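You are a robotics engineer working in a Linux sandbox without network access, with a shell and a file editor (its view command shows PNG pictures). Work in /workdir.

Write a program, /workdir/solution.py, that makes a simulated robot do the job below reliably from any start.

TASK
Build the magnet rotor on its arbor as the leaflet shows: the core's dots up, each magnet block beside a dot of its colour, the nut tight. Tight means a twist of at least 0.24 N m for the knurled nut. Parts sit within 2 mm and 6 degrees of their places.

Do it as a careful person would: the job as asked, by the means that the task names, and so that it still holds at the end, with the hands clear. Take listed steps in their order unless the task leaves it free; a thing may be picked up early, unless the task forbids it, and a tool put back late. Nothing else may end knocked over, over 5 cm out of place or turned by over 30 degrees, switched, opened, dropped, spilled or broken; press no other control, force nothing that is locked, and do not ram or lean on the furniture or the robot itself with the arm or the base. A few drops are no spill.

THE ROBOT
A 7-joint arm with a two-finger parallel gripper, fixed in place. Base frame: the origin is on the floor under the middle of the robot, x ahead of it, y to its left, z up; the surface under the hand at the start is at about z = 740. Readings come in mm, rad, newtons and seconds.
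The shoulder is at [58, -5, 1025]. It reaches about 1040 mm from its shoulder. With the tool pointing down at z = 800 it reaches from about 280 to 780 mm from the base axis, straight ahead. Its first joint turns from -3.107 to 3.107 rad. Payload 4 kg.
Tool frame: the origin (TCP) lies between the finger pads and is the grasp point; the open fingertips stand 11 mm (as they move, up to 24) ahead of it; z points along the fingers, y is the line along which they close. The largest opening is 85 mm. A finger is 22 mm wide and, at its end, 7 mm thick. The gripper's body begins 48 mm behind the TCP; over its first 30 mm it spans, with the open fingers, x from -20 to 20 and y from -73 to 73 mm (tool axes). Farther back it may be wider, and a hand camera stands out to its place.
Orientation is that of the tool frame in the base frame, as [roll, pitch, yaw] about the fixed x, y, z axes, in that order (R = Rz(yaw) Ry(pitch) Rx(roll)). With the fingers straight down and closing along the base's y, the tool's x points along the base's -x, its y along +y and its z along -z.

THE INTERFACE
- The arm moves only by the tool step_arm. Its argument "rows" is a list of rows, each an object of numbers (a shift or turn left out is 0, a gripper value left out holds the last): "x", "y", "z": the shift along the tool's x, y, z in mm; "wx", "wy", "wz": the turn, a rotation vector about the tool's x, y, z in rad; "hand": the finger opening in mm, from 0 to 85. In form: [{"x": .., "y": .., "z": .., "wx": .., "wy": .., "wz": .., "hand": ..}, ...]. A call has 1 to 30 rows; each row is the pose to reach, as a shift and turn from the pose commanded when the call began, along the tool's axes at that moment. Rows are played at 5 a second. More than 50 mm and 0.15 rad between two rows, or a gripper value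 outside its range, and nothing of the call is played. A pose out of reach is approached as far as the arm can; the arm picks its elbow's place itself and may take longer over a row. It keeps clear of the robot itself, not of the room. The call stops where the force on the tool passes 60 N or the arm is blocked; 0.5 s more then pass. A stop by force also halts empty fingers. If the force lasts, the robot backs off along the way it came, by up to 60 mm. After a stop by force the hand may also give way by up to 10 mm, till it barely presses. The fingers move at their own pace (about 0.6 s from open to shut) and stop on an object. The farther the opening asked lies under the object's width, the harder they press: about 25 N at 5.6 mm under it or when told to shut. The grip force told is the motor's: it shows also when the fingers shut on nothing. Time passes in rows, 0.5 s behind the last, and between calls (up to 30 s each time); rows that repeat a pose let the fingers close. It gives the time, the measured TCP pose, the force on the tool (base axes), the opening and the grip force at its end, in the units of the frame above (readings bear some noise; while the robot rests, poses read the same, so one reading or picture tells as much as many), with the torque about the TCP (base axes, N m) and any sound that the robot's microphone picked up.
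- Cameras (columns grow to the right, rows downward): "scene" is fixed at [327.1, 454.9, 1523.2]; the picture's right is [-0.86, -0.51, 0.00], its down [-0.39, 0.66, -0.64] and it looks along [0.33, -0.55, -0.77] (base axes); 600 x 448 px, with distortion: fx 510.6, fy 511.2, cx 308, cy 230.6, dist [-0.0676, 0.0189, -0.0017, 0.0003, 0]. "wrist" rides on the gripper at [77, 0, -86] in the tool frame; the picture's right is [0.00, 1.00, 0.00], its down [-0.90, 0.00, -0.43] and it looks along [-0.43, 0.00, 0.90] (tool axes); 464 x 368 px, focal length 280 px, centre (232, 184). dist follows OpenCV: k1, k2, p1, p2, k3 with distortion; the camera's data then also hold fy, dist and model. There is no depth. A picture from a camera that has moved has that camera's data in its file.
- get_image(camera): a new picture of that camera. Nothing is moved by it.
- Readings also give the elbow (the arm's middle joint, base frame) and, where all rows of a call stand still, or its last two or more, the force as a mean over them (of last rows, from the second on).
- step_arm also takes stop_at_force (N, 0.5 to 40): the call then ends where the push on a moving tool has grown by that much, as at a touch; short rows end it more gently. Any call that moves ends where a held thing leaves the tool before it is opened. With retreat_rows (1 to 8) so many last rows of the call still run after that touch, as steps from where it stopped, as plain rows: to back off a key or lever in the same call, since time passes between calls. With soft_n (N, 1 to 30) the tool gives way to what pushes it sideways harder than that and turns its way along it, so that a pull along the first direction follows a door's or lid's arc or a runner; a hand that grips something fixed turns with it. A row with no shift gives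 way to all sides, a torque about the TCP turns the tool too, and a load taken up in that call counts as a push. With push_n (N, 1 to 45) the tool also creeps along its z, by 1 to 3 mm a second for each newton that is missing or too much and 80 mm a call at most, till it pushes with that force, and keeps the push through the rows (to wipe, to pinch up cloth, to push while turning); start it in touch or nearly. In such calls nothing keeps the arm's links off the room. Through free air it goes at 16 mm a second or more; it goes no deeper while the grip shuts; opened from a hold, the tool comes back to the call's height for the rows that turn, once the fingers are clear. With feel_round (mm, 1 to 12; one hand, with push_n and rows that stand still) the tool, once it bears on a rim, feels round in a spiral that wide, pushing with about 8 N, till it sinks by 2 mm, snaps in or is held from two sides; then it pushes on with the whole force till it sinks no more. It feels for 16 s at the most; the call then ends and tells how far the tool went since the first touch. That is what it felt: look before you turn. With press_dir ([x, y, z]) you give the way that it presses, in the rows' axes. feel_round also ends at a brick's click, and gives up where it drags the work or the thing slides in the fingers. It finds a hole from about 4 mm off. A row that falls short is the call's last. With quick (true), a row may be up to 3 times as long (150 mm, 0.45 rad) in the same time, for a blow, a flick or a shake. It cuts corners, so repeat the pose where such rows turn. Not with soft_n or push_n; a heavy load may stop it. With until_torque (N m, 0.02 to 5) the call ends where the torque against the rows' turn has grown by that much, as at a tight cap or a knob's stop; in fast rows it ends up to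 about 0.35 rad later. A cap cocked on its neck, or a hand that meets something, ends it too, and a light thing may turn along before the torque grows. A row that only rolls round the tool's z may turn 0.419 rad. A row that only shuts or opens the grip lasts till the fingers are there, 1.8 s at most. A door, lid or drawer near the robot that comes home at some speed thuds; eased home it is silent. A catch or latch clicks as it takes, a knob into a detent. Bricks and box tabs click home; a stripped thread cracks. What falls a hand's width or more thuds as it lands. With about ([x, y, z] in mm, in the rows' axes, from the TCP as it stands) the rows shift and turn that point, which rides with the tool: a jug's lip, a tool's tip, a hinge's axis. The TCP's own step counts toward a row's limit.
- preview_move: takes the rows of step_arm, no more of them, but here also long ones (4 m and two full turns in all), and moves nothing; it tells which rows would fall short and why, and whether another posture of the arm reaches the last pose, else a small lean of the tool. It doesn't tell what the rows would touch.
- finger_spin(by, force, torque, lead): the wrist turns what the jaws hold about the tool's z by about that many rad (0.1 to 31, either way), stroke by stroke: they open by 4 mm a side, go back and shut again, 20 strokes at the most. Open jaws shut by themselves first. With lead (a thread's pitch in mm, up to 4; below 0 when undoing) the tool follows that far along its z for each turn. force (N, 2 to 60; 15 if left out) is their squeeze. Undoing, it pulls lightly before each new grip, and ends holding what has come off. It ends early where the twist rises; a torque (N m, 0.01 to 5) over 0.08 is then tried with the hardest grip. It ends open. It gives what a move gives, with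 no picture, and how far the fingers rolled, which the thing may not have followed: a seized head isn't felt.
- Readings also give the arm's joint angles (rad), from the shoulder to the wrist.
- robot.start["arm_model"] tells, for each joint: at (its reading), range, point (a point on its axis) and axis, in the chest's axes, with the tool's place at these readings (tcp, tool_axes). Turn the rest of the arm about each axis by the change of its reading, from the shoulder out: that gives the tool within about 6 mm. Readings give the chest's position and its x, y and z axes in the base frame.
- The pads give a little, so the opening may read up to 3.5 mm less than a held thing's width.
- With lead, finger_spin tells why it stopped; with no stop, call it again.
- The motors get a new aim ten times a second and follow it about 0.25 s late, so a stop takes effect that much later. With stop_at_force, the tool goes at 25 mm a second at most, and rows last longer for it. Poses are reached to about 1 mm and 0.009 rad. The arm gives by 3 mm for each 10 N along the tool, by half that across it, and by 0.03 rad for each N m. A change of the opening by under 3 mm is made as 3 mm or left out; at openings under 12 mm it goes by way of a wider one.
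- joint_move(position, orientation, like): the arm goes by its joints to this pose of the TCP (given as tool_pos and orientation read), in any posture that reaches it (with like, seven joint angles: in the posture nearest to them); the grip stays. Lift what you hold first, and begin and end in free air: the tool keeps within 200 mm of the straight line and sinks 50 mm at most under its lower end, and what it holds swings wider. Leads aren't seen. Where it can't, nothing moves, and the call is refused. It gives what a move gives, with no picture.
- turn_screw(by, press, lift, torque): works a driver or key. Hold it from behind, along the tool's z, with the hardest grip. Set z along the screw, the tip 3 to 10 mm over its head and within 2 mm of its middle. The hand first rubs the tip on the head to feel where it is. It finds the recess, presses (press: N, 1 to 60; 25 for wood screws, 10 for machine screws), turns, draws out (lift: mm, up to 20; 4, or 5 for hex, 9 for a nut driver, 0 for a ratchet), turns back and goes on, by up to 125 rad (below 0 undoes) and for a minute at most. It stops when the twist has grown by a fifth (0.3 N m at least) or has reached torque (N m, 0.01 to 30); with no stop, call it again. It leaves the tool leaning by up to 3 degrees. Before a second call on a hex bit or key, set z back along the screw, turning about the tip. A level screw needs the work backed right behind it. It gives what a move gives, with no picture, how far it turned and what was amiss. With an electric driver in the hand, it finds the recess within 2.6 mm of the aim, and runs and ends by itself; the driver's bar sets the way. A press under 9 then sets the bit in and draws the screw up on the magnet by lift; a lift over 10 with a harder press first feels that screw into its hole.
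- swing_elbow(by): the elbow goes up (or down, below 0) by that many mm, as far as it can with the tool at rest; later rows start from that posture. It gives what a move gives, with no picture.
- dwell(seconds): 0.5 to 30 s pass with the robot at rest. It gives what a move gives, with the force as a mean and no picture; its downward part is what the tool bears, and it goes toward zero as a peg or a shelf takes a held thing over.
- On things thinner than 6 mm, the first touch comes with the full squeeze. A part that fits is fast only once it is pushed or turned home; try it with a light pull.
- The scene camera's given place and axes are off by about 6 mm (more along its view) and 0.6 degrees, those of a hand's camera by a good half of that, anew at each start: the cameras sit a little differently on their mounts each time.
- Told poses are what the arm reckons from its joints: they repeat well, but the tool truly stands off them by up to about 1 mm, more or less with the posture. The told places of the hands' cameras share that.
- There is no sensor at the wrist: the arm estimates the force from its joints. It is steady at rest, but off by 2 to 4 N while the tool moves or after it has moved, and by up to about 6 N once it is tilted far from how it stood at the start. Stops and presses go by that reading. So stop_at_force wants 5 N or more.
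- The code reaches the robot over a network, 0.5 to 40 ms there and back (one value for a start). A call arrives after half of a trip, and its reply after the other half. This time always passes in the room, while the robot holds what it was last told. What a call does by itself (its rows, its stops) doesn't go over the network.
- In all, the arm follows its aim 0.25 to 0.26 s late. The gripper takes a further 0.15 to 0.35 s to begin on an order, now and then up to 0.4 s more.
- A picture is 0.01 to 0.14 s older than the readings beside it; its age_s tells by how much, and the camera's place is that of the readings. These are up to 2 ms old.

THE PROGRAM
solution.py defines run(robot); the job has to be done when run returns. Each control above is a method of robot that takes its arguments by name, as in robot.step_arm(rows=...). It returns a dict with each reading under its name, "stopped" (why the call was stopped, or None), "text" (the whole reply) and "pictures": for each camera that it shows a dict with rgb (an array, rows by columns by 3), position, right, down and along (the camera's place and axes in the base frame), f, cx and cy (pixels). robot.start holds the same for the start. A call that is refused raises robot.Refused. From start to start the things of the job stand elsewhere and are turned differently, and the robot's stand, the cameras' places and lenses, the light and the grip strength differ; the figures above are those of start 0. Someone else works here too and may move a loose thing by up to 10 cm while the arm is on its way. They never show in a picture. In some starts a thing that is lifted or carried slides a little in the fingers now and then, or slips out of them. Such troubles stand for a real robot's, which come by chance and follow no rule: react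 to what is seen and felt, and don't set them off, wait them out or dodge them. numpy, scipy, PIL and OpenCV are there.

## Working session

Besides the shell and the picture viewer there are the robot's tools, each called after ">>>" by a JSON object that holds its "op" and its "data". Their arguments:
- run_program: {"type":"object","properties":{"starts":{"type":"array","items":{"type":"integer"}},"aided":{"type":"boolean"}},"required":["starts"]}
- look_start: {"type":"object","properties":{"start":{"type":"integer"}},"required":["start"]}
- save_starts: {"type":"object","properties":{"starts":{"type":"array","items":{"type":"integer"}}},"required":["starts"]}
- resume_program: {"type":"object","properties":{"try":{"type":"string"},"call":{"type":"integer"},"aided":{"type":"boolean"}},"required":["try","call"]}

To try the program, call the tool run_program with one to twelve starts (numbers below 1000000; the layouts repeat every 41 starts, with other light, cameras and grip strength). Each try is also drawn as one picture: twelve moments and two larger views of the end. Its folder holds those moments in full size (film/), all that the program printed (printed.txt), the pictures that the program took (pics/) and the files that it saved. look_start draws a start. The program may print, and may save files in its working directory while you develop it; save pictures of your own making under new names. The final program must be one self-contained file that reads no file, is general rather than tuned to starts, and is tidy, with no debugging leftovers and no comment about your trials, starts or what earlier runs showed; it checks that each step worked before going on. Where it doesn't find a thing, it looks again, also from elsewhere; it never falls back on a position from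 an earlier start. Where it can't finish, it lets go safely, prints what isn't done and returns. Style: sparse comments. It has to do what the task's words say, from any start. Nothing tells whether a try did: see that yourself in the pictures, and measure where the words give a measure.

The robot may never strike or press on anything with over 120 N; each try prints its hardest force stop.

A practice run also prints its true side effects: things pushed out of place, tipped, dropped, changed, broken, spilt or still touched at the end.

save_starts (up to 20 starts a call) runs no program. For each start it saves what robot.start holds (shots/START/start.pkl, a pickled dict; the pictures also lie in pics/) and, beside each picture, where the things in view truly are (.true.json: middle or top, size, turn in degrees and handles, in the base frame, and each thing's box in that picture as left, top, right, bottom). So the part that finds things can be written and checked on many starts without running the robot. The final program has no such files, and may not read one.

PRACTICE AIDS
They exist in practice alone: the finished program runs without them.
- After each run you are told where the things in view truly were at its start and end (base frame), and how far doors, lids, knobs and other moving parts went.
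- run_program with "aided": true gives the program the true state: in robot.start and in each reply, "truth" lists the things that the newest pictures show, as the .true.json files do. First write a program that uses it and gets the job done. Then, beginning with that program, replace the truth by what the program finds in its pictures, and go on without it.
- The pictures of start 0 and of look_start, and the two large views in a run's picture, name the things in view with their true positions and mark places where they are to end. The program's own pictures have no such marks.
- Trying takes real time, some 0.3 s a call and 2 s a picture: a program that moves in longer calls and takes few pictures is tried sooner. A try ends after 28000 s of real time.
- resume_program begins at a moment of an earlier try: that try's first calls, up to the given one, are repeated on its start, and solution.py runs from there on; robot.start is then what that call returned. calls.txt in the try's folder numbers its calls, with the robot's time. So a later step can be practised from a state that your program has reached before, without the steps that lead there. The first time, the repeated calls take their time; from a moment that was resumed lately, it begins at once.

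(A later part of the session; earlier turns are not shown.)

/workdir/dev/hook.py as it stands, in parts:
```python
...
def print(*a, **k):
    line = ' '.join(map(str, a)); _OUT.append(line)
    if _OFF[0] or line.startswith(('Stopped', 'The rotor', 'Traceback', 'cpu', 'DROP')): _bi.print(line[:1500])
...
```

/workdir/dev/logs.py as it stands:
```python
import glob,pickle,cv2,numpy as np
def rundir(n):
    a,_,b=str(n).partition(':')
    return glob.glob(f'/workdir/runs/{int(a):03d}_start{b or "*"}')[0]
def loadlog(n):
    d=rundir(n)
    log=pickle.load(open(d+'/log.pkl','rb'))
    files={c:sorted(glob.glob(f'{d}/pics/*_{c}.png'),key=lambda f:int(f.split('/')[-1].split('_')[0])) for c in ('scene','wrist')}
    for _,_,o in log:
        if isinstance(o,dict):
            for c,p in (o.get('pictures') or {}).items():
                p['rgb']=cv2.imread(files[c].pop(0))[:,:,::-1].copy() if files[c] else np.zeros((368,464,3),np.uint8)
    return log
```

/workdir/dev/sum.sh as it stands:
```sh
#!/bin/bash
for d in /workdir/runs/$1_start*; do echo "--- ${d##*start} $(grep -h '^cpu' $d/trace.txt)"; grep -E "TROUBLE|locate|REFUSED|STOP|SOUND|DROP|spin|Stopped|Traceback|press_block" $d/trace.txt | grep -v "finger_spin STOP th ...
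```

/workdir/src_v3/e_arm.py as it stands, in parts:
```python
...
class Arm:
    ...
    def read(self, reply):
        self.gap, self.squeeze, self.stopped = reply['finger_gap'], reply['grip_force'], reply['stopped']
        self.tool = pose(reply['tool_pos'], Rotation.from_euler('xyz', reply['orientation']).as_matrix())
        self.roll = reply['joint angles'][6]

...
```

>>> {"op": "run_program", "data": {"starts": [2060,2062,2063,2064,2065,2079,2080,2081,2082,2083,2084,2085], "aided": true}}

```text
start 2060: the program ran to its end; ended at 622 s after 264 calls; force stops 0; side effects: none; picture: runs/024_start2060/film.png
truly, at the start (base frame, mm): rotor core middle [618.0, -18.0, 755.0], turned 150.0 degrees; end ring middle [724.0, -23.0, 744.0], turned 120.0 degrees; end ring middle [507.0, -181.0, 744.0], turned -84.0 degrees; magnet block middle [605.0, 367.0, 759.0], turned 0.0 degrees; magnet block middle [655.0, 367.0, 759.0], turned 0.0 degrees; magnet block middle [605.0, 322.0, 759.0], turned 0.0 degrees; magnet block middle [655.0, 322.0, 759.0], turned 0.0 degrees; magnet block middle [605.0, 277.0, 759.0], turned 0.0 degrees; magnet block middle [655.0, 277.0, 759.0], turned 0.0 degrees; magnet block middle [605.0, 232.0, 759.0], turned 0.0 degrees; magnet block middle [655.0, 232.0, 759.0], turned 0.0 degrees; knurled nut middle [824.0, -149.0, 746.0], turned -79.0 degrees
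truly, at the end (base frame, mm): rotor core middle [640.0, 100.0, 803.0], turned 178.0 degrees; end ring middle [640.0, 100.0, 784.0], turned -180.0 degrees; end ring middle [640.0, 100.0, 822.0], turned 179.0 degrees; knurled nut middle [640.0, 100.0, 832.0], turned -30.0 degrees; leaflet middle [938.0, 166.0, 873.0], turned -93.0 degrees
The rotor is built and its nut is tight.
cpu 18 calls 265 pics 70

start 2062: the program ran to its end; ended at 551 s after 228 calls; force stops 0; side effects: none; picture: runs/024_start2062/film.png
truly, at the start (base frame, mm): rotor core middle [727.0, -214.0, 755.0], turned -100.0 degrees; end ring middle [773.0, -400.0, 744.0], turned -139.0 degrees; end ring middle [782.0, -54.0, 744.0], turned 149.0 degrees; magnet block middle [655.0, 217.0, 759.0], turned 0.0 degrees; magnet block middle [705.0, 217.0, 759.0], turned 0.0 degrees; magnet block middle [655.0, 172.0, 759.0], turned 0.0 degrees; magnet block middle [705.0, 172.0, 759.0], turned 0.0 degrees; magnet block middle [655.0, 127.0, 759.0], turned 0.0 degrees; magnet block middle [705.0, 127.0, 759.0], turned 0.0 degrees; magnet block middle [655.0, 82.0, 759.0], turned 0.0 degrees; magnet block middle [705.0, 82.0, 759.0], turned 0.0 degrees; knurled nut middle [755.0, -136.0, 746.0], turned 58.0 degrees
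truly, at the end (base frame, mm): rotor core middle [690.0, -50.0, 803.0], turned -180.0 degrees; end ring middle [690.0, -50.0, 822.0], turned -180.0 degrees; end ring middle [690.0, -50.0, 784.0], turned -179.0 degrees; knurled nut middle [690.0, -50.0, 832.0], turned 109.0 degrees; leaflet middle [953.0, -84.0, 873.0], turned -91.0 degrees
The rotor is built and its nut is tight.
cpu 11 calls 229 pics 59

start 2063: the program ran to its end; ended at 655 s after 215 calls; force stops 0; side effects: none; picture: runs/024_start2063/film.png
truly, at the start (base frame, mm): rotor core middle [748.0, -90.0, 755.0], turned -75.0 degrees; end ring middle [508.0, 212.0, 744.0], turned -154.0 degrees; end ring middle [719.0, -180.0, 744.0], turned -15.0 degrees; magnet block middle [605.0, 367.0, 759.0], turned 0.0 degrees; magnet block middle [655.0, 367.0, 759.0], turned 0.0 degrees; magnet block middle [605.0, 322.0, 759.0], turned 0.0 degrees; magnet block middle [655.0, 322.0, 759.0], turned 0.0 degrees; magnet block middle [605.0, 277.0, 759.0], turned 0.0 degrees; magnet block middle [655.0, 277.0, 759.0], turned 0.0 degrees; magnet block middle [605.0, 232.0, 759.0], turned 0.0 degrees; magnet block middle [655.0, 232.0, 759.0], turned 0.0 degrees; knurled nut middle [620.0, -205.0, 746.0], turned 164.0 degrees
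truly, at the end (base frame, mm): rotor core middle [640.0, 100.0, 803.0], turned -178.0 degrees; end ring middle [640.0, 100.0, 784.0], turned -179.0 degrees; end ring middle [640.0, 100.0, 822.0], turned 178.0 degrees; knurled nut middle [640.0, 100.0, 832.0], turned -176.0 degrees; leaflet middle [942.0, 101.0, 873.0], turned -87.0 degrees
The rotor is built and its nut is tight.
cpu 10 calls 216 pics 55

start 2064: the program ran to its end; ended at 514 s after 218 calls; force stops 0; side effects: none; picture: runs/024_start2064/film.png
truly, at the start (base frame, mm): rotor core middle [669.0, -63.0, 755.0], turned 91.0 degrees; end ring middle [726.0, 39.0, 744.0], turned 114.0 degrees; end ring middle [531.0, -102.0, 744.0], turned -153.0 degrees; magnet block middle [605.0, 317.0, 759.0], turned 0.0 degrees; magnet block middle [655.0, 317.0, 759.0], turned 0.0 degrees; magnet block middle [605.0, 272.0, 759.0], turned 0.0 degrees; magnet block middle [655.0, 272.0, 759.0], turned 0.0 degrees; magnet block middle [605.0, 227.0, 759.0], turned 0.0 degrees; magnet block middle [655.0, 227.0, 759.0], turned 0.0 degrees; magnet block middle [605.0, 182.0, 759.0], turned 0.0 degrees; magnet block middle [655.0, 182.0, 759.0], turned 0.0 degrees; knurled nut middle [744.0, -187.0, 746.0], turned 52.0 degrees
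truly, at the end (base frame, mm): rotor core middle [640.0, 50.0, 803.0], turned 179.0 degrees; end ring middle [640.0, 50.0, 784.0], turned 180.0 degrees; end ring middle [640.0, 50.0, 822.0], turned 179.0 degrees; knurled nut middle [640.0, 50.0, 832.0], turned 71.0 degrees; leaflet middle [919.0, 150.0, 873.0], turned -98.0 degrees
The rotor is built and its nut is tight.
cpu 17 calls 219 pics 62

start 2065: the program ran to its end; ended at 545 s after 226 calls; force stops 0; side effects: none; picture: runs/024_start2065/film.png
truly, at the start (base frame, mm): rotor core middle [730.0, -46.0, 755.0], turned -123.0 degrees; end ring middle [823.0, 12.0, 744.0], turned -169.0 degrees; end ring middle [583.0, 33.0, 744.0], turned 58.0 degrees; magnet block middle [655.0, 367.0, 759.0], turned 0.0 degrees; magnet block middle [705.0, 367.0, 759.0], turned 0.0 degrees; magnet block middle [655.0, 322.0, 759.0], turned 0.0 degrees; magnet block middle [705.0, 322.0, 759.0], turned 0.0 degrees; magnet block middle [655.0, 277.0, 759.0], turned 0.0 degrees; magnet block middle [705.0, 277.0, 759.0], turned 0.0 degrees; magnet block middle [655.0, 232.0, 759.0], turned 0.0 degrees; magnet block middle [705.0, 232.0, 759.0], turned 0.0 degrees; knurled nut middle [803.0, -178.0, 746.0], turned -64.0 degrees
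truly, at the end (base frame, mm): rotor core middle [690.0, 100.0, 803.0], turned 180.0 degrees; end ring middle [690.0, 100.0, 822.0], turned -179.0 degrees; end ring middle [690.0, 100.0, 784.0], turned -179.0 degrees; knurled nut middle [690.0, 100.0, 832.0], turned -71.0 degrees; leaflet middle [1007.0, 140.0, 873.0], turned -85.0 degrees
The rotor is built and its nut is tight.
cpu 11 calls 227 pics 59

start 2079: the program ran to its end; ended at 582 s after 232 calls; force stops 0; side effects: none; picture: runs/024_start2079/film.png
truly, at the start (base frame, mm): rotor core middle [819.0, -11.0, 755.0], turned 8.0 degrees; end ring middle [747.0, -193.0, 744.0], turned 21.0 degrees; end ring middle [835.0, 137.0, 744.0], turned 60.0 degrees; magnet block middle [655.0, 367.0, 759.0], turned 0.0 degrees; magnet block middle [705.0, 367.0, 759.0], turned 0.0 degrees; magnet block middle [655.0, 322.0, 759.0], turned 0.0 degrees; magnet block middle [705.0, 322.0, 759.0], turned 0.0 degrees; magnet block middle [655.0, 277.0, 759.0], turned 0.0 degrees; magnet block middle [705.0, 277.0, 759.0], turned 0.0 degrees; magnet block middle [655.0, 232.0, 759.0], turned 0.0 degrees; magnet block middle [705.0, 232.0, 759.0], turned 0.0 degrees; knurled nut middle [632.0, -138.0, 746.0], turned 92.0 degrees
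truly, at the end (base frame, mm): rotor core middle [690.0, 100.0, 803.0], turned 179.0 degrees; end ring middle [690.0, 100.0, 822.0], turned 179.0 degrees; knurled nut middle [690.0, 100.0, 832.0], turned 115.0 degrees; leaflet middle [1003.0, 111.0, 873.0], turned -86.0 degrees
The rotor is built and its nut is tight.
cpu 13 calls 233 pics 60

start 2080: the program ran to its end; ended at 577 s after 255 calls; force stops 0; side effects: none; picture: runs/024_start2080/film.png
truly, at the start (base frame, mm): rotor core middle [640.0, -104.0, 755.0], turned -56.0 degrees; end ring middle [578.0, 85.0, 744.0], turned -18.0 degrees; end ring middle [813.0, -90.0, 744.0], turned 26.0 degrees; magnet block middle [655.0, 267.0, 759.0], turned 0.0 degrees; magnet block middle [705.0, 267.0, 759.0], turned 0.0 degrees; magnet block middle [655.0, 222.0, 759.0], turned 0.0 degrees; magnet block middle [705.0, 222.0, 759.0], turned 0.0 degrees; magnet block middle [655.0, 177.0, 759.0], turned 0.0 degrees; magnet block middle [705.0, 177.0, 759.0], turned 0.0 degrees; magnet block middle [655.0, 132.0, 759.0], turned 0.0 degrees; magnet block middle [705.0, 132.0, 759.0], turned 0.0 degrees; knurled nut middle [716.0, -166.0, 746.0], turned -84.0 degrees
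truly, at the end (base frame, mm): rotor core middle [690.0, 0.0, 803.0], turned 179.0 degrees; end ring middle [690.0, 0.0, 784.0], turned -179.0 degrees; end ring middle [690.0, 0.0, 822.0], turned 179.0 degrees; knurled nut middle [690.0, 0.0, 832.0], turned 10.0 degrees; leaflet middle [996.0, -7.0, 873.0], turned -87.0 degrees
The rotor is built and its nut is tight.
cpu 13 calls 256 pics 68

start 2081: the program ran to its end; ended at 542 s after 228 calls; force stops 0; side effects: none; picture: runs/024_start2081/film.png
truly, at the start (base frame, mm): rotor core middle [782.0, -45.0, 755.0], turned -29.0 degrees; end ring middle [569.0, 17.0, 744.0], turned -157.0 degrees; end ring middle [789.0, 80.0, 744.0], turned 30.0 degrees; magnet block middle [655.0, 367.0, 759.0], turned 0.0 degrees; magnet block middle [705.0, 367.0, 759.0], turned 0.0 degrees; magnet block middle [655.0, 322.0, 759.0], turned 0.0 degrees; magnet block middle [705.0, 322.0, 759.0], turned 0.0 degrees; magnet block middle [655.0, 277.0, 759.0], turned 0.0 degrees; magnet block middle [705.0, 277.0, 759.0], turned 0.0 degrees; magnet block middle [655.0, 232.0, 759.0], turned 0.0 degrees; magnet block middle [705.0, 232.0, 759.0], turned 0.0 degrees; knurled nut middle [694.0, -166.0, 746.0], turned 111.0 degrees
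truly, at the end (base frame, mm): rotor core middle [690.0, 100.0, 803.0], turned -179.0 degrees; end ring middle [690.0, 100.0, 822.0], turned -180.0 degrees; end ring middle [690.0, 100.0, 784.0], turned -179.0 degrees; knurled nut middle [690.0, 100.0, 832.0], turned 126.0 degrees; leaflet middle [954.0, 127.0, 873.0], turned -89.0 degrees
The rotor is built and its nut is tight.
cpu 11 calls 229 pics 59

start 2082: the program ran to its end; ended at 556 s after 219 calls; force stops 0; side effects: none; picture: runs/024_start2082/film.png
truly, at the start (base frame, mm): rotor core middle [670.0, -107.0, 755.0], turned -24.0 degrees; end ring middle [454.0, -30.0, 744.0], turned -84.0 degrees; end ring middle [538.0, -7.0, 744.0], turned -133.0 degrees; magnet block middle [655.0, 318.0, 759.0], turned 0.0 degrees; magnet block middle [705.0, 318.0, 759.0], turned 0.0 degrees; magnet block middle [655.0, 273.0, 759.0], turned 0.0 degrees; magnet block middle [705.0, 273.0, 759.0], turned 0.0 degrees; magnet block middle [655.0, 228.0, 759.0], turned 0.0 degrees; magnet block middle [705.0, 228.0, 759.0], turned 0.0 degrees; magnet block middle [655.0, 183.0, 759.0], turned 0.0 degrees; magnet block middle [705.0, 183.0, 759.0], turned 0.0 degrees; knurled nut middle [777.0, -107.0, 746.0], turned 20.0 degrees
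truly, at the end (base frame, mm): rotor core middle [690.0, 50.0, 803.0], turned -179.0 degrees; end ring middle [690.0, 50.0, 822.0], turned 180.0 degrees; end ring middle [690.0, 50.0, 784.0], turned -179.0 degrees; knurled nut middle [690.0, 50.0, 832.0], turned 43.0 degrees; leaflet middle [946.0, 153.0, 873.0], turned -95.0 degrees
The rotor is built and its nut is tight.
cpu 10 calls 220 pics 57

start 2083: the program ran to its end; ended at 538 s after 226 calls; force stops 0; side effects: none; picture: runs/024_start2083/film.png
truly, at the start (base frame, mm): rotor core middle [793.0, -69.0, 755.0], turned -57.0 degrees; end ring middle [570.0, 28.0, 744.0], turned -57.0 degrees; end ring middle [584.0, 200.0, 744.0], turned -106.0 degrees; magnet block middle [655.0, 318.0, 759.0], turned 0.0 degrees; magnet block middle [705.0, 318.0, 759.0], turned 0.0 degrees; magnet block middle [655.0, 273.0, 759.0], turned 0.0 degrees; magnet block middle [705.0, 273.0, 759.0], turned 0.0 degrees; magnet block middle [655.0, 228.0, 759.0], turned 0.0 degrees; magnet block middle [705.0, 228.0, 759.0], turned 0.0 degrees; magnet block middle [655.0, 183.0, 759.0], turned 0.0 degrees; magnet block middle [705.0, 183.0, 759.0], turned 0.0 degrees; knurled nut middle [814.0, -186.0, 746.0], turned -53.0 degrees
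truly, at the end (base frame, mm): rotor core middle [690.0, 50.0, 803.0], turned -179.0 degrees; end ring middle [690.0, 50.0, 784.0], turned 180.0 degrees; end ring middle [690.0, 50.0, 822.0], turned -180.0 degrees; knurled nut middle [690.0, 50.0, 832.0], turned -63.0 degrees; leaflet middle [1008.0, 159.0, 873.0], turned -87.0 degrees
The rotor is built and its nut is tight.
cpu 12 calls 227 pics 59

start 2084: the program ran to its end; ended at 645 s after 273 calls; force stops 0; side effects: none; picture: runs/024_start2084/film.png
truly, at the start (base frame, mm): rotor core middle [711.0, -129.0, 755.0], turned 43.0 degrees; end ring middle [763.0, -327.0, 744.0], turned 47.0 degrees; end ring middle [530.0, -71.0, 744.0], turned -1.0 degrees; magnet block middle [705.0, 267.0, 759.0], turned 0.0 degrees; magnet block middle [655.0, 222.0, 759.0], turned 0.0 degrees; magnet block middle [705.0, 222.0, 759.0], turned 0.0 degrees; magnet block middle [655.0, 177.0, 759.0], turned 0.0 degrees; magnet block middle [705.0, 177.0, 759.0], turned 0.0 degrees; magnet block middle [655.0, 132.0, 759.0], turned 0.0 degrees; magnet block middle [705.0, 132.0, 759.0], turned 0.0 degrees; knurled nut middle [788.0, -219.0, 746.0], turned -103.0 degrees
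truly, at the end (base frame, mm): rotor core middle [690.0, 0.0, 803.0], turned 180.0 degrees; end ring middle [690.0, 0.0, 822.0], turned 179.0 degrees; end ring middle [690.0, 0.0, 784.0], turned 180.0 degrees; knurled nut middle [690.0, 0.0, 832.0], turned -79.0 degrees; leaflet middle [909.0, 94.0, 873.0], turned -77.0 degrees
The rotor is built and its nut is tight.
cpu 18 calls 274 pics 72

start 2085: the program ran to its end; ended at 515 s after 216 calls; force stops 0; side effects: none; picture: runs/024_start2085/film.png
truly, at the start (base frame, mm): rotor core middle [676.0, -287.0, 755.0], turned 66.0 degrees; end ring middle [507.0, -335.0, 744.0], turned -98.0 degrees; end ring middle [563.0, -21.0, 744.0], turned 75.0 degrees; magnet block middle [655.0, 167.0, 759.0], turned 0.0 degrees; magnet block middle [705.0, 167.0, 759.0], turned 0.0 degrees; magnet block middle [655.0, 122.0, 759.0], turned 0.0 degrees; magnet block middle [705.0, 122.0, 759.0], turned 0.0 degrees; magnet block middle [655.0, 77.0, 759.0], turned 0.0 degrees; magnet block middle [705.0, 77.0, 759.0], turned 0.0 degrees; magnet block middle [655.0, 32.0, 759.0], turned 0.0 degrees; magnet block middle [705.0, 32.0, 759.0], turned 0.0 degrees; knurled nut middle [809.0, -294.0, 746.0], turned 50.0 degrees
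truly, at the end (base frame, mm): rotor core middle [690.0, -100.0, 803.0], turned 179.0 degrees; end ring middle [690.0, -100.0, 822.0], turned 179.0 degrees; end ring middle [690.0, -100.0, 784.0], turned 179.0 degrees; knurled nut middle [690.0, -100.0, 832.0], turned 37.0 degrees; leaflet middle [980.0, -17.0, 873.0], turned -80.0 degrees
The rotor is built and its nut is tight.
cpu 11 calls 217 pics 57
```

```bash
cd /workdir; dev/sum.sh 024
```

```text
--- 2060 cpu 18 calls 265 pics 70
 #158 SLIP [649.0, 278.4, 810.1] 0.0
 #170 247s locate -> <[658.7 338.4 758.7] y-170.6 t90.0>
 #223 SLIP [761.0, -120.4, 784.4] 0.0
 #256 580s spin 25 0.29 -> True
 #260 618s spin 3 0.25 -> True
--- 2062 cpu 11 calls 229 pics 59
 #220 510s spin 25 0.29 -> True
 #224 547s spin 3 0.25 -> True
--- 2063 cpu 10 calls 216 pics 55
 #87 felt round [649.9, 80.1, 842.4] 14.0
 #201 527s spin 25 0.29 -> True
 #207 604s spin 25 0.25 -> True
 #211 651s spin 3 0.25 -> True
--- 2064 cpu 17 calls 219 pics 62
 #23 44s locate -> <[725.5 38.9 744.7] y-2.0 t2.4>
 #212 494s spin 25 0.29 -> True
 #214 508s spin 4 0.45 -> True
--- 2065 cpu 11 calls 227 pics 59
 #220 509s spin 25 0.29 -> True
 #222 540s spin 4 0.45 -> True
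--- 2079 cpu 13 calls 233 pics 60
 #81 felt round [710.6, 108.3, 843.6] 14.0
 #97 felt round [669.7, 91.6, 843.6] 14.0
 #143 felt round [710.2, 91.1, 843.8] 14.0
 #219 felt round [692.2, 100.6, 859.6] 31.3
 #226 564s spin 25 0.29 -> True
 #228 578s spin 4 0.45 -> True
--- 2080 cpu 13 calls 256 pics 68
 #117 felt round [710.0, -8.1, 842.3] 14.1
== #121 188s press_block 3.00
== #157 238s press_block 2.50
 #186 SLIP [631.7, -141.1, 778.1] 45.6
 #212 SLIP [702.8, -84.0, 840.2] 0.0
 #223 SLIP [702.2, -73.1, 827.0] 0.0
 #249 558s spin 25 0.29 -> True
 #251 573s spin 4 0.45 -> True
--- 2081 cpu 11 calls 229 pics 59
 #94 felt round [668.3, 90.9, 842.2] 13.9
 #155 felt round [668.7, 107.2, 842.3] 13.9
 #222 524s spin 25 0.29 -> True
 #224 537s spin 4 0.45 -> True
--- 2082 cpu 10 calls 220 pics 57
 #117 felt round [709.5, 39.7, 842.5] 14.1
 #133 felt round [667.6, 57.8, 842.3] 14.1
 #211 515s spin 25 0.29 -> True
 #215 551s spin 3 0.25 -> True
--- 2083 cpu 12 calls 227 pics 59
 #220 507s spin 25 0.29 -> True
 #222 533s spin 4 0.45 -> True
--- 2084 cpu 18 calls 274 pics 72
 #23 SLIP [594.3, -42.4, 800.4] 46.1
 #154 SLIP [696.4, 115.6, 811.1] 0.0
 #166 244s locate -> <[696.3 200.7 758.6] y13.0 t90.0>
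 #265 582s spin 25 0.29 -> True
 #269 641s spin 3 0.25 -> True
--- 2085 cpu 11 calls 217 pics 57
 #117 felt round [709.9, -108.3, 842.8] 14.0
 #210 498s spin 25 0.29 -> True
 #212 511s spin 4 0.45 -> True
```

View /workdir/runs/024_start2079/film.png

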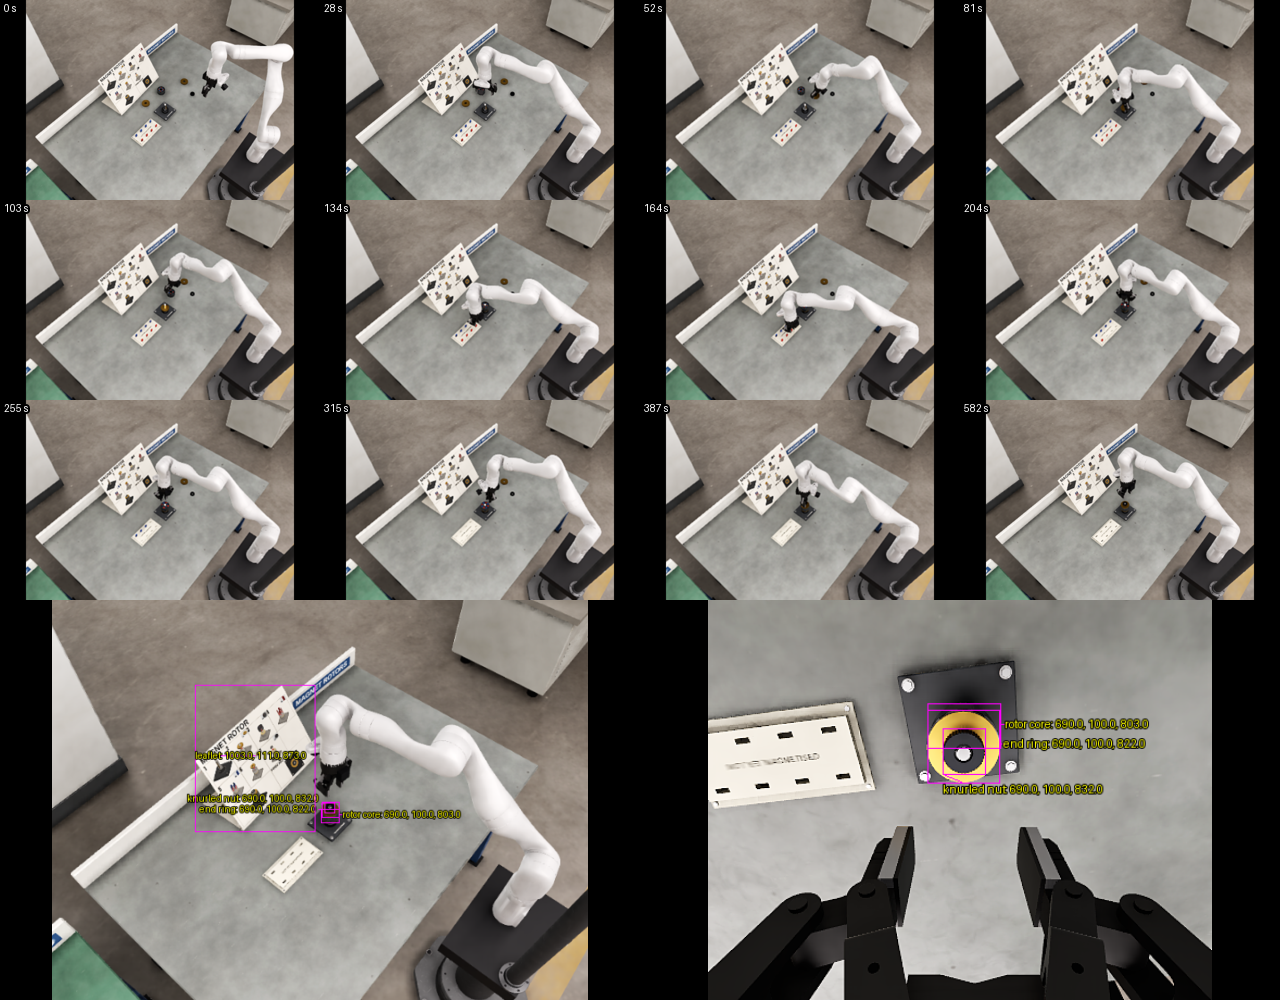

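```bash
cd /workdir/dev; cat > /tmp/sp.py <<'EOF'
import sys; sys.path.insert(0,'/workdir/dev')
from logs import *
import re
for run in sys.argv[1:]:
    print('---',run)
    for i,(n,k,o) in enumerate(loadlog(run)):
        if n=='finger_spin':
            t=o['text']; 
            print(i,k['by'],k['torque'],'|',o['stopped'],'|',{a:b for a,b in o.items() if a not in ('text','pictures','stopped','truth') and not isinstance(b,(list,dict))})
EOF
python3 /tmp/sp.py 24:2063 24:2060 24:2064 | cut -c1-330; python3 - <<'EOF'
import sys; sys.path.insert(0,'/workdir/dev')
from logs import *
l=loadlog('24:2063')
print(l[203][2]['text'])
EOF
cat ../runs/024_start2063/printed.txt | tail -5; ls ../runs/024_start2063
```

```text
--- 24:2063
193 6 0.29 | None | {'t': 309.4, 'finger_gap': 47.2, 'grip_force': 0.0, 'fingers rolled': 6.004, 'strokes': 3}
195 25 0.29 | None | {'t': 371.8, 'finger_gap': 47.2, 'grip_force': 0.1, 'fingers rolled': 12.915, 'strokes': 5}
197 25 0.29 | None | {'t': 433.4, 'finger_gap': 47.2, 'grip_force': 0.0, 'fingers rolled': 12.566, 'strokes': 5}
199 25 0.29 | None | {'t': 514.0, 'finger_gap': 46.4, 'grip_force': 0.0, 'fingers rolled': 8.674, 'strokes': 8}
201 25 0.29 | the twist at the wrist rose to the torque asked for | {'t': 527.0, 'finger_gap': 47.5, 'grip_force': 0.0, 'fingers rolled': 0.035, 'strokes': 2}
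203 4 0.45 | None | {'t': 550.7, 'finger_gap': 47.2, 'grip_force': 0.1, 'fingers rolled': 3.997, 'strokes': 3}
205 3 0.25 | None | {'t': 589.6, 'finger_gap': 48.3, 'grip_force': 0.0, 'fingers rolled': 3.002, 'strokes': 5}
207 25 0.25 | the twist at the wrist rose to the torque asked for | {'t': 603.5, 'finger_gap': 48.3, 'grip_force': 0.1, 'fingers rolled': 0.017, 'strokes': 2}
209 4 0.45 | None | {'t': 628.1, 'finger_gap': 47.2, 'grip_force': 0.1, 'fingers rolled': 3.997, 'strokes': 2}
211 3 0.25 | the twist at the wrist rose to the torque asked for | {'t': 650.9, 'finger_gap': 48.3, 'grip_force': 0.1, 'fingers rolled': 0.035, 'strokes': 2}
--- 24:2060
250 6 0.29 | None | {'t': 403.3, 'finger_gap': 47.7, 'grip_force': 0.1, 'fingers rolled': 6.004, 'strokes': 3}
252 25 0.29 | None | {'t': 465.6, 'finger_gap': 47.1, 'grip_force': 0.0, 'fingers rolled': 12.915, 'strokes': 5}
254 25 0.29 | None | {'t': 527.8, 'finger_gap': 47.7, 'grip_force': 0.2, 'fingers rolled': 12.566, 'strokes': 5}
256 25 0.29 | the twist at the wrist rose to the torque asked for | {'t': 580.0, 'finger_gap': 47.7, 'grip_force': 0.0, 'fingers rolled': 6.283, 'strokes': 5}
258 4 0.45 | None | {'t': 604.5, 'finger_gap': 47.1, 'grip_force': 0.1, 'fingers rolled': 3.997, 'strokes': 3}
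260 3 0.25 | the twist at the wrist rose to the torque asked for | {'t': 618.0, 'finger_gap': 48.5, 'grip_force': 0.1, 'fingers rolled': 0.192, 'strokes': 2}
--- 24:2064
206 6 0.29 | None | {'t': 326.1, 'finger_gap': 48.0, 'grip_force': 0.2, 'fingers rolled': 6.004, 'strokes': 3}
208 25 0.29 | None | {'t': 389.0, 'finger_gap': 47.7, 'grip_force': 0.0, 'fingers rolled': 13.09, 'strokes': 5}
210 25 0.29 | None | {'t': 451.5, 'finger_gap': 48.0, 'grip_force': 0.0, 'fingers rolled': 12.566, 'strokes': 5}
212 25 0.29 | the twist at the wrist rose to the torque asked for | {'t': 494.1, 'finger_gap': 48.0, 'grip_force': 0.0, 'fingers rolled': 5.62, 'strokes': 4}
214 4 0.45 | the twist at the wrist rose to the torque asked for | {'t': 508.4, 'finger_gap': 48.3, 'grip_force': 0.1, 'fingers rolled': 0.367, 'strokes': 2}
t: 550.7
tool_pos: [641.5, 99.9, 853.6]
orientation: [-3.136, -0.003, -0.792]
wrist_force: [2.2, 0.0, 0.5]
mean force: [1.64, -0.28, 0.62]
moment: [0.06, 0.23, 0.03]
finger_gap: 47.2
grip_force: 0.1
joint angles: [0.258, 0.829, 0.18, 1.232, -0.15, 1.087, -0.859]
elbow: [362.1, 74.0, 1307.8]
chest position: [-0.1, -0.0, 1024.7]
chest axes: [[1.0, 0.0, 0.0], [0.0, 1.0, 0.0], [0.0, 0.0, 1.0]]
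fingers rolled: 3.997
strokes: 3
The rotor is built and its nut is tight.
cpu 10 calls 216 pics 55
calls.txt
film
film.png
log.pkl
meta.pkl
pics
printed.txt
solution.py
trace.txt
```

```bash
cd /workdir/dev; cat > /tmp/sp2.py <<'EOF'
import sys; sys.path.insert(0,'/workdir/dev')
from logs import *
for run in sys.argv[1:]:
    print('---',run); on=False
    for i,(n,k,o) in enumerate(loadlog(run)):
        on|=n=='finger_spin'
        if on and isinstance(o,dict):
            nut=[t for t in (o.get('truth') or []) if 'nut' in str(t.get('name',t))]
            print(i,n,k.get('by',''),k.get('torque',''),(o.get('stopped') or '')[:25],o.get('fingers rolled',''),o.get('tool_pos'),[{a:b for a,b in t.items() if a not in('name','size','box','handles')} for t in nut])
EOF
python3 /tmp/sp2.py 24:2063 | cut -c1-260
```

```text
--- 24:2063
193 finger_spin 6 0.29  6.004 [640.3, 100.1, 858.3] [{'centre': [640.0, 100.0, 838.0], 'yaw': -153.0, 'tilt': 0, 'foot_top_z': [832.0, 844.0]}]
194 step_arm     [640.0, 100.2, 853.8] [{'centre': [640.0, 100.0, 838.0], 'yaw': -153.0, 'tilt': 0, 'foot_top_z': [832.0, 844.0]}]
195 finger_spin 25 0.29  12.915 [640.6, 100.0, 852.4] [{'centre': [640.0, 100.0, 836.0], 'yaw': -174.0, 'tilt': 0, 'foot_top_z': [830.0, 842.0]}]
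196 step_arm     [640.3, 100.1, 853.5] [{'centre': [640.0, 100.0, 836.0], 'yaw': -174.0, 'tilt': 0, 'foot_top_z': [830.0, 842.0]}]
197 finger_spin 25 0.29  12.566 [640.3, 100.1, 850.9] [{'centre': [640.0, 100.0, 833.0], 'yaw': -174.0, 'tilt': 0, 'foot_top_z': [827.0, 839.0]}]
198 step_arm     [640.1, 100.3, 853.5] [{'centre': [640.0, 100.0, 833.0], 'yaw': -174.0, 'tilt': 0, 'foot_top_z': [827.0, 839.0]}]
199 finger_spin 25 0.29  8.674 [640.0, 100.2, 853.1] [{'centre': [640.0, 100.0, 832.0], 'yaw': -175.0, 'tilt': 0, 'foot_top_z': [826.0, 838.0]}]
200 step_arm     [640.0, 100.2, 854.4] [{'centre': [640.0, 100.0, 832.0], 'yaw': -175.0, 'tilt': 0, 'foot_top_z': [826.0, 838.0]}]
201 finger_spin 25 0.29 the twist at the wrist ro 0.035 [639.9, 100.2, 854.4] [{'centre': [640.0, 100.0, 832.0], 'yaw': -175.0, 'tilt': 0, 'foot_top_z': [826.0, 838.0]}]
202 step_arm     [639.8, 100.2, 853.2] [{'centre': [640.0, 100.0, 832.0], 'yaw': -175.0, 'tilt': 0, 'foot_top_z': [826.0, 838.0]}]
203 finger_spin 4 0.45  3.997 [641.5, 99.9, 853.6] [{'centre': [640.0, 100.0, 832.0], 'yaw': -175.0, 'tilt': 0, 'foot_top_z': [826.0, 838.0]}]
204 step_arm     [639.8, 100.2, 854.2] [{'centre': [640.0, 100.0, 832.0], 'yaw': -175.0, 'tilt': 0, 'foot_top_z': [826.0, 838.0]}]
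205 finger_spin 3 0.25  3.002 [640.1, 100.2, 854.7] [{'centre': [640.0, 100.0, 832.0], 'yaw': -175.0, 'tilt': 0, 'foot_top_z': [826.0, 838.0]}]
206 step_arm     [639.9, 100.3, 853.5] [{'centre': [640.0, 100.0, 832.0], 'yaw': -175.0, 'tilt': 0, 'foot_top_z': [826.0, 838.0]}]
207 finger_spin 25 0.25 the twist at the wrist ro 0.017 [640.0, 100.2, 853.6] [{'centre': [640.0, 100.0, 832.0], 'yaw': -175.0, 'tilt': 0, 'foot_top_z': [826.0, 838.0]}]
208 step_arm     [640.0, 100.2, 853.6] [{'centre': [640.0, 100.0, 832.0], 'yaw': -175.0, 'tilt': 0, 'foot_top_z': [826.0, 838.0]}]
209 finger_spin 4 0.45  3.997 [639.0, 99.6, 853.9] [{'centre': [640.0, 100.0, 832.0], 'yaw': -176.0, 'tilt': 0, 'foot_top_z': [826.0, 838.0]}]
210 step_arm     [639.9, 99.9, 853.9] [{'centre': [640.0, 100.0, 832.0], 'yaw': -176.0, 'tilt': 0, 'foot_top_z': [826.0, 838.0]}]
211 finger_spin 3 0.25 the twist at the wrist ro 0.035 [640.0, 100.2, 853.9] [{'centre': [640.0, 100.0, 832.0], 'yaw': -176.0, 'tilt': 0, 'foot_top_z': [826.0, 838.0]}]
212 step_arm     [639.5, 100.2, 873.1] [{'centre': [640.0, 100.0, 832.0], 'yaw': -176.0, 'tilt': 0, 'foot_top_z': [826.0, 838.0]}]
213 step_arm     [633.8, 110.3, 903.5] [{'centre': [640.0, 100.0, 832.0], 'yaw': -176.0, 'tilt': 0, 'foot_top_z': [826.0, 838.0]}]
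214 get_image     None [{'centre': [640.0, 100.0, 832.0], 'yaw': -176.0, 'tilt': 0, 'foot_top_z': [826.0, 838.0]}]
215 step_arm     [634.4, 110.5, 960.9] [{'centre': [640.0, 100.0, 832.0], 'yaw': -176.0, 'tilt': 0, 'foot_top_z': [826.0, 838.0]}]
```

```bash
cd /workdir; cat > dev/unused.py <<'EOF'
import ast,glob,collections
src=''.join(open(f).read() for f in sorted(glob.glob('/workdir/src/*.py')))
t=ast.parse(src); used=collections.Counter()
for n in ast.walk(t):
    if isinstance(n,ast.Name) and isinstance(n.ctx,ast.Load): used[n.id]+=1
    if isinstance(n,ast.Attribute) and isinstance(n.ctx,ast.Load): used[n.attr]+=1
for n in ast.walk(t):
    if isinstance(n,(ast.FunctionDef,ast.ClassDef)) and not used[n.name] and n.name not in('run','__init__'): print('def',n.name)
    if isinstance(n,(ast.Import,ast.ImportFrom)):
        for a in n.names:
            if not used[a.asname or a.name]: print('import',a.name)
    if isinstance(n,ast.Attribute) and isinstance(n.ctx,ast.Store) and not used[n.attr]: print('attr',n.attr)
for n in t.body:
    if isinstance(n,ast.Assign):
        for m in ast.walk(n):
            if isinstance(m,ast.Name) and isinstance(m.ctx,ast.Store) and not used[m.id]: print('const',m.id)
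for f in ast.walk(t):
    if isinstance(f,ast.FunctionDef):
        loads={m.id for m in ast.walk(f) if isinstance(m,ast.Name) and isinstance(m.ctx,ast.Load)}
        st={m.id for m in ast.walk(f) if isinstance(m,ast.Name) and isinstance(m.ctx,ast.Store)}|{a.arg for a in f.args.args}
        for x in st-loads-{'_','self'}: print('local',f.name,x)
EOF
python3 dev/unused.py; cp -r src src_v4; cat src/d_eye.py src/e_arm.py
```

```text
local leaflet_outline eye


# ---------------------------------------------------------------- the hand's camera

MOUNT = pose([77, 0, -86], rotation(-0.445 * Y) @ rotation(np.pi / 2 * Z))
MOUNT_SPREAD = np.array([3, 3, 5, 0.008, 0.008, 0.008])


def finger_bodies(gap):
    """Corners of convex bodies that hold the fingers and the palm, in the tool's frame."""
    tip, half = fingertip(gap) - 3, gap / 2
    bodies = [corners((-20, 28), (-45, 45), (-85, -64))]
    for s in (1, -1):
        bodies += [corners((-11, 11), (s * half, s * (half + 8)), (tip, tip - 37)),
                   np.r_[corners((-13, 13), (s * (half + 2), s * (half + 14)), [tip - 22]),
                         corners((-19, 19), (s * 8, s * 76), [-70])]]
    return bodies


def rough_mount(view, gap):
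    """The camera's place on the hand, as the open finger pads show it."""
    span = both_ways(12, 1.0)
    tool, _ = best_pose(view, poses_near(view.pose @ inv(MOUNT), span, span, span), lambda eye: pad_outline(gap),
                        held=True)
    return inv(tool) @ view.pose


def calibrate(views, gap, plate):
    """Finds how the camera sits on the hand, and the arbor's pose, from views of plate and finger pads."""
    def sightings(x):
        to_camera = inv(nudged(MOUNT, x[:6], MOUNT[:3, :3]))
        return ([(view, to_camera @ inv(view.tool) @ nudged(plate, x[6:]), plate_outline, False) for view in views]
                + [(view, to_camera, lambda eye: pad_outline(gap), True) for view in views[:2]])

    start = np.r_[(inv(MOUNT) @ inv(views[0].tool) @ views[0].pose)[:3, 3], np.zeros(9)]
    x, shares = adjust(sightings, np.r_[MOUNT_SPREAD, 10, 10, 3, 0.002, 0.002, 0.05], (5, 4, 3, 2, 1.5, 1.5), start)
    return nudged(MOUNT, x[:6], MOUNT[:3, :3]), nudged(plate, x[6:]), shares[:len(views)]


class Eye:
    def __init__(self):
        self.mount, self.biases = MOUNT, []

    def view(self, picture, tool, gap):
        # The camera's told axes are finer than the tool's, but off by a constant turn.
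        view = View(picture)
        hand = view.pose @ inv(MOUNT)
        self.biases.append(rotation_vector(hand @ inv(tool)))
        view.tool = pose(tool[:3, 3], rotation(-np.mean(self.biases, 0)) @ hand[:3, :3])
        view.pose = view.tool @ self.mount
        return view.without([apply(view.tool, body) for body in finger_bodies(gap)], 3)


# ---------------------------------------------------------------- the arm

DOWN = np.diag([1.0, -1.0, -1.0])
SCATTER = np.diag([0.25, 0.25, 0.5, 0.003, 0.003, 0.003]) ** 2


def straight(start, end, stride, turn=0.13):
    step = offset(start, end)
    count = int(max(norm(step[:3]) / stride, norm(step[3:]) / turn)) + 1
    return [nudged(start, step * (k + 1) / count) for k in range(count)]


class Arm:
    """Plays tool poses and keeps an estimate of the commanded pose, to which all rows refer."""

    def __init__(self, robot):
        self.robot = robot
        self.restart(robot.start)

    def call(self, control, **arguments):
        try:
            return getattr(self.robot, control)(**arguments)
        except self.robot.Refused as refusal:
            raise Trouble(f'the robot refused: {refusal}') from refusal

    def read(self, reply):
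        self.gap, self.squeeze, self.stopped = reply['finger_gap'], reply['grip_force'], reply['stopped']
        self.tool = pose(reply['tool_pos'], Rotation.from_euler('xyz', reply['orientation']).as_matrix())
        self.roll = reply['joint angles'][6]

    def restart(self, reply):
        self.read(reply)
        self.aim, self.doubt = self.tool, 4 * SCATTER

    def work(self, control, **arguments):
        """Runs a control that moves the tool on its own."""
        self.restart(self.call(control, **arguments))

    def follow(self, target):
        lever = np.eye(6)
        lever[:3, 3:] = np.cross(np.eye(3), self.aim[:3, 3] - target[:3, 3])
        doubt = lever @ self.doubt @ lever.T + SCATTER / 50
        gain = doubt @ inv(doubt + SCATTER)
        self.aim, self.doubt = nudged(target, gain @ offset(target, self.tool)), doubt - gain @ doubt

    def play(self, frames, hand=None, **options):
        """Moves through the poses; True if the tool got to the last one."""
        for first in range(0, len(frames), 29):
            batch = list(frames[first:first + 29])
            rows = []
            for frame in batch + batch[-1:]:
                step = offset(np.eye(4), inv(self.aim) @ frame)
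                rows.append(dict(zip(('x', 'y', 'z', 'wx', 'wy', 'wz'), map(float, step))))
                if hand is not None:
                    rows[-1]['hand'] = float(hand)
            reply = self.call('step_arm', rows=rows, **options)
            self.read(reply)
            miss = offset(batch[-1], self.tool)
            if options and not self.stopped and 1.5 < norm(miss[:3]) < 9:
                self.aim = batch[-1]  # The tool bears on something and the arm gives.
            elif self.stopped or norm(miss[:3]) > 5 or norm(miss[3:]) > 0.04:
                self.restart(reply)
                return False
            else:
                self.follow(batch[-1])
        return True

    def feel(self, target, stride, force):
        """Moves straight toward target until something pushes back; gives the distance left."""
        way = unit(target[:3, 3] - self.aim[:3, 3])
        self.play(straight(self.aim, target, stride), stop_at_force=force)
        return float((target[:3, 3] - self.tool[:3, 3]) @ way)

    def set_hand(self, opening):
        self.read(self.call('step_arm', rows=[{'hand': float(np.clip(opening, 0, 85))}]))
```

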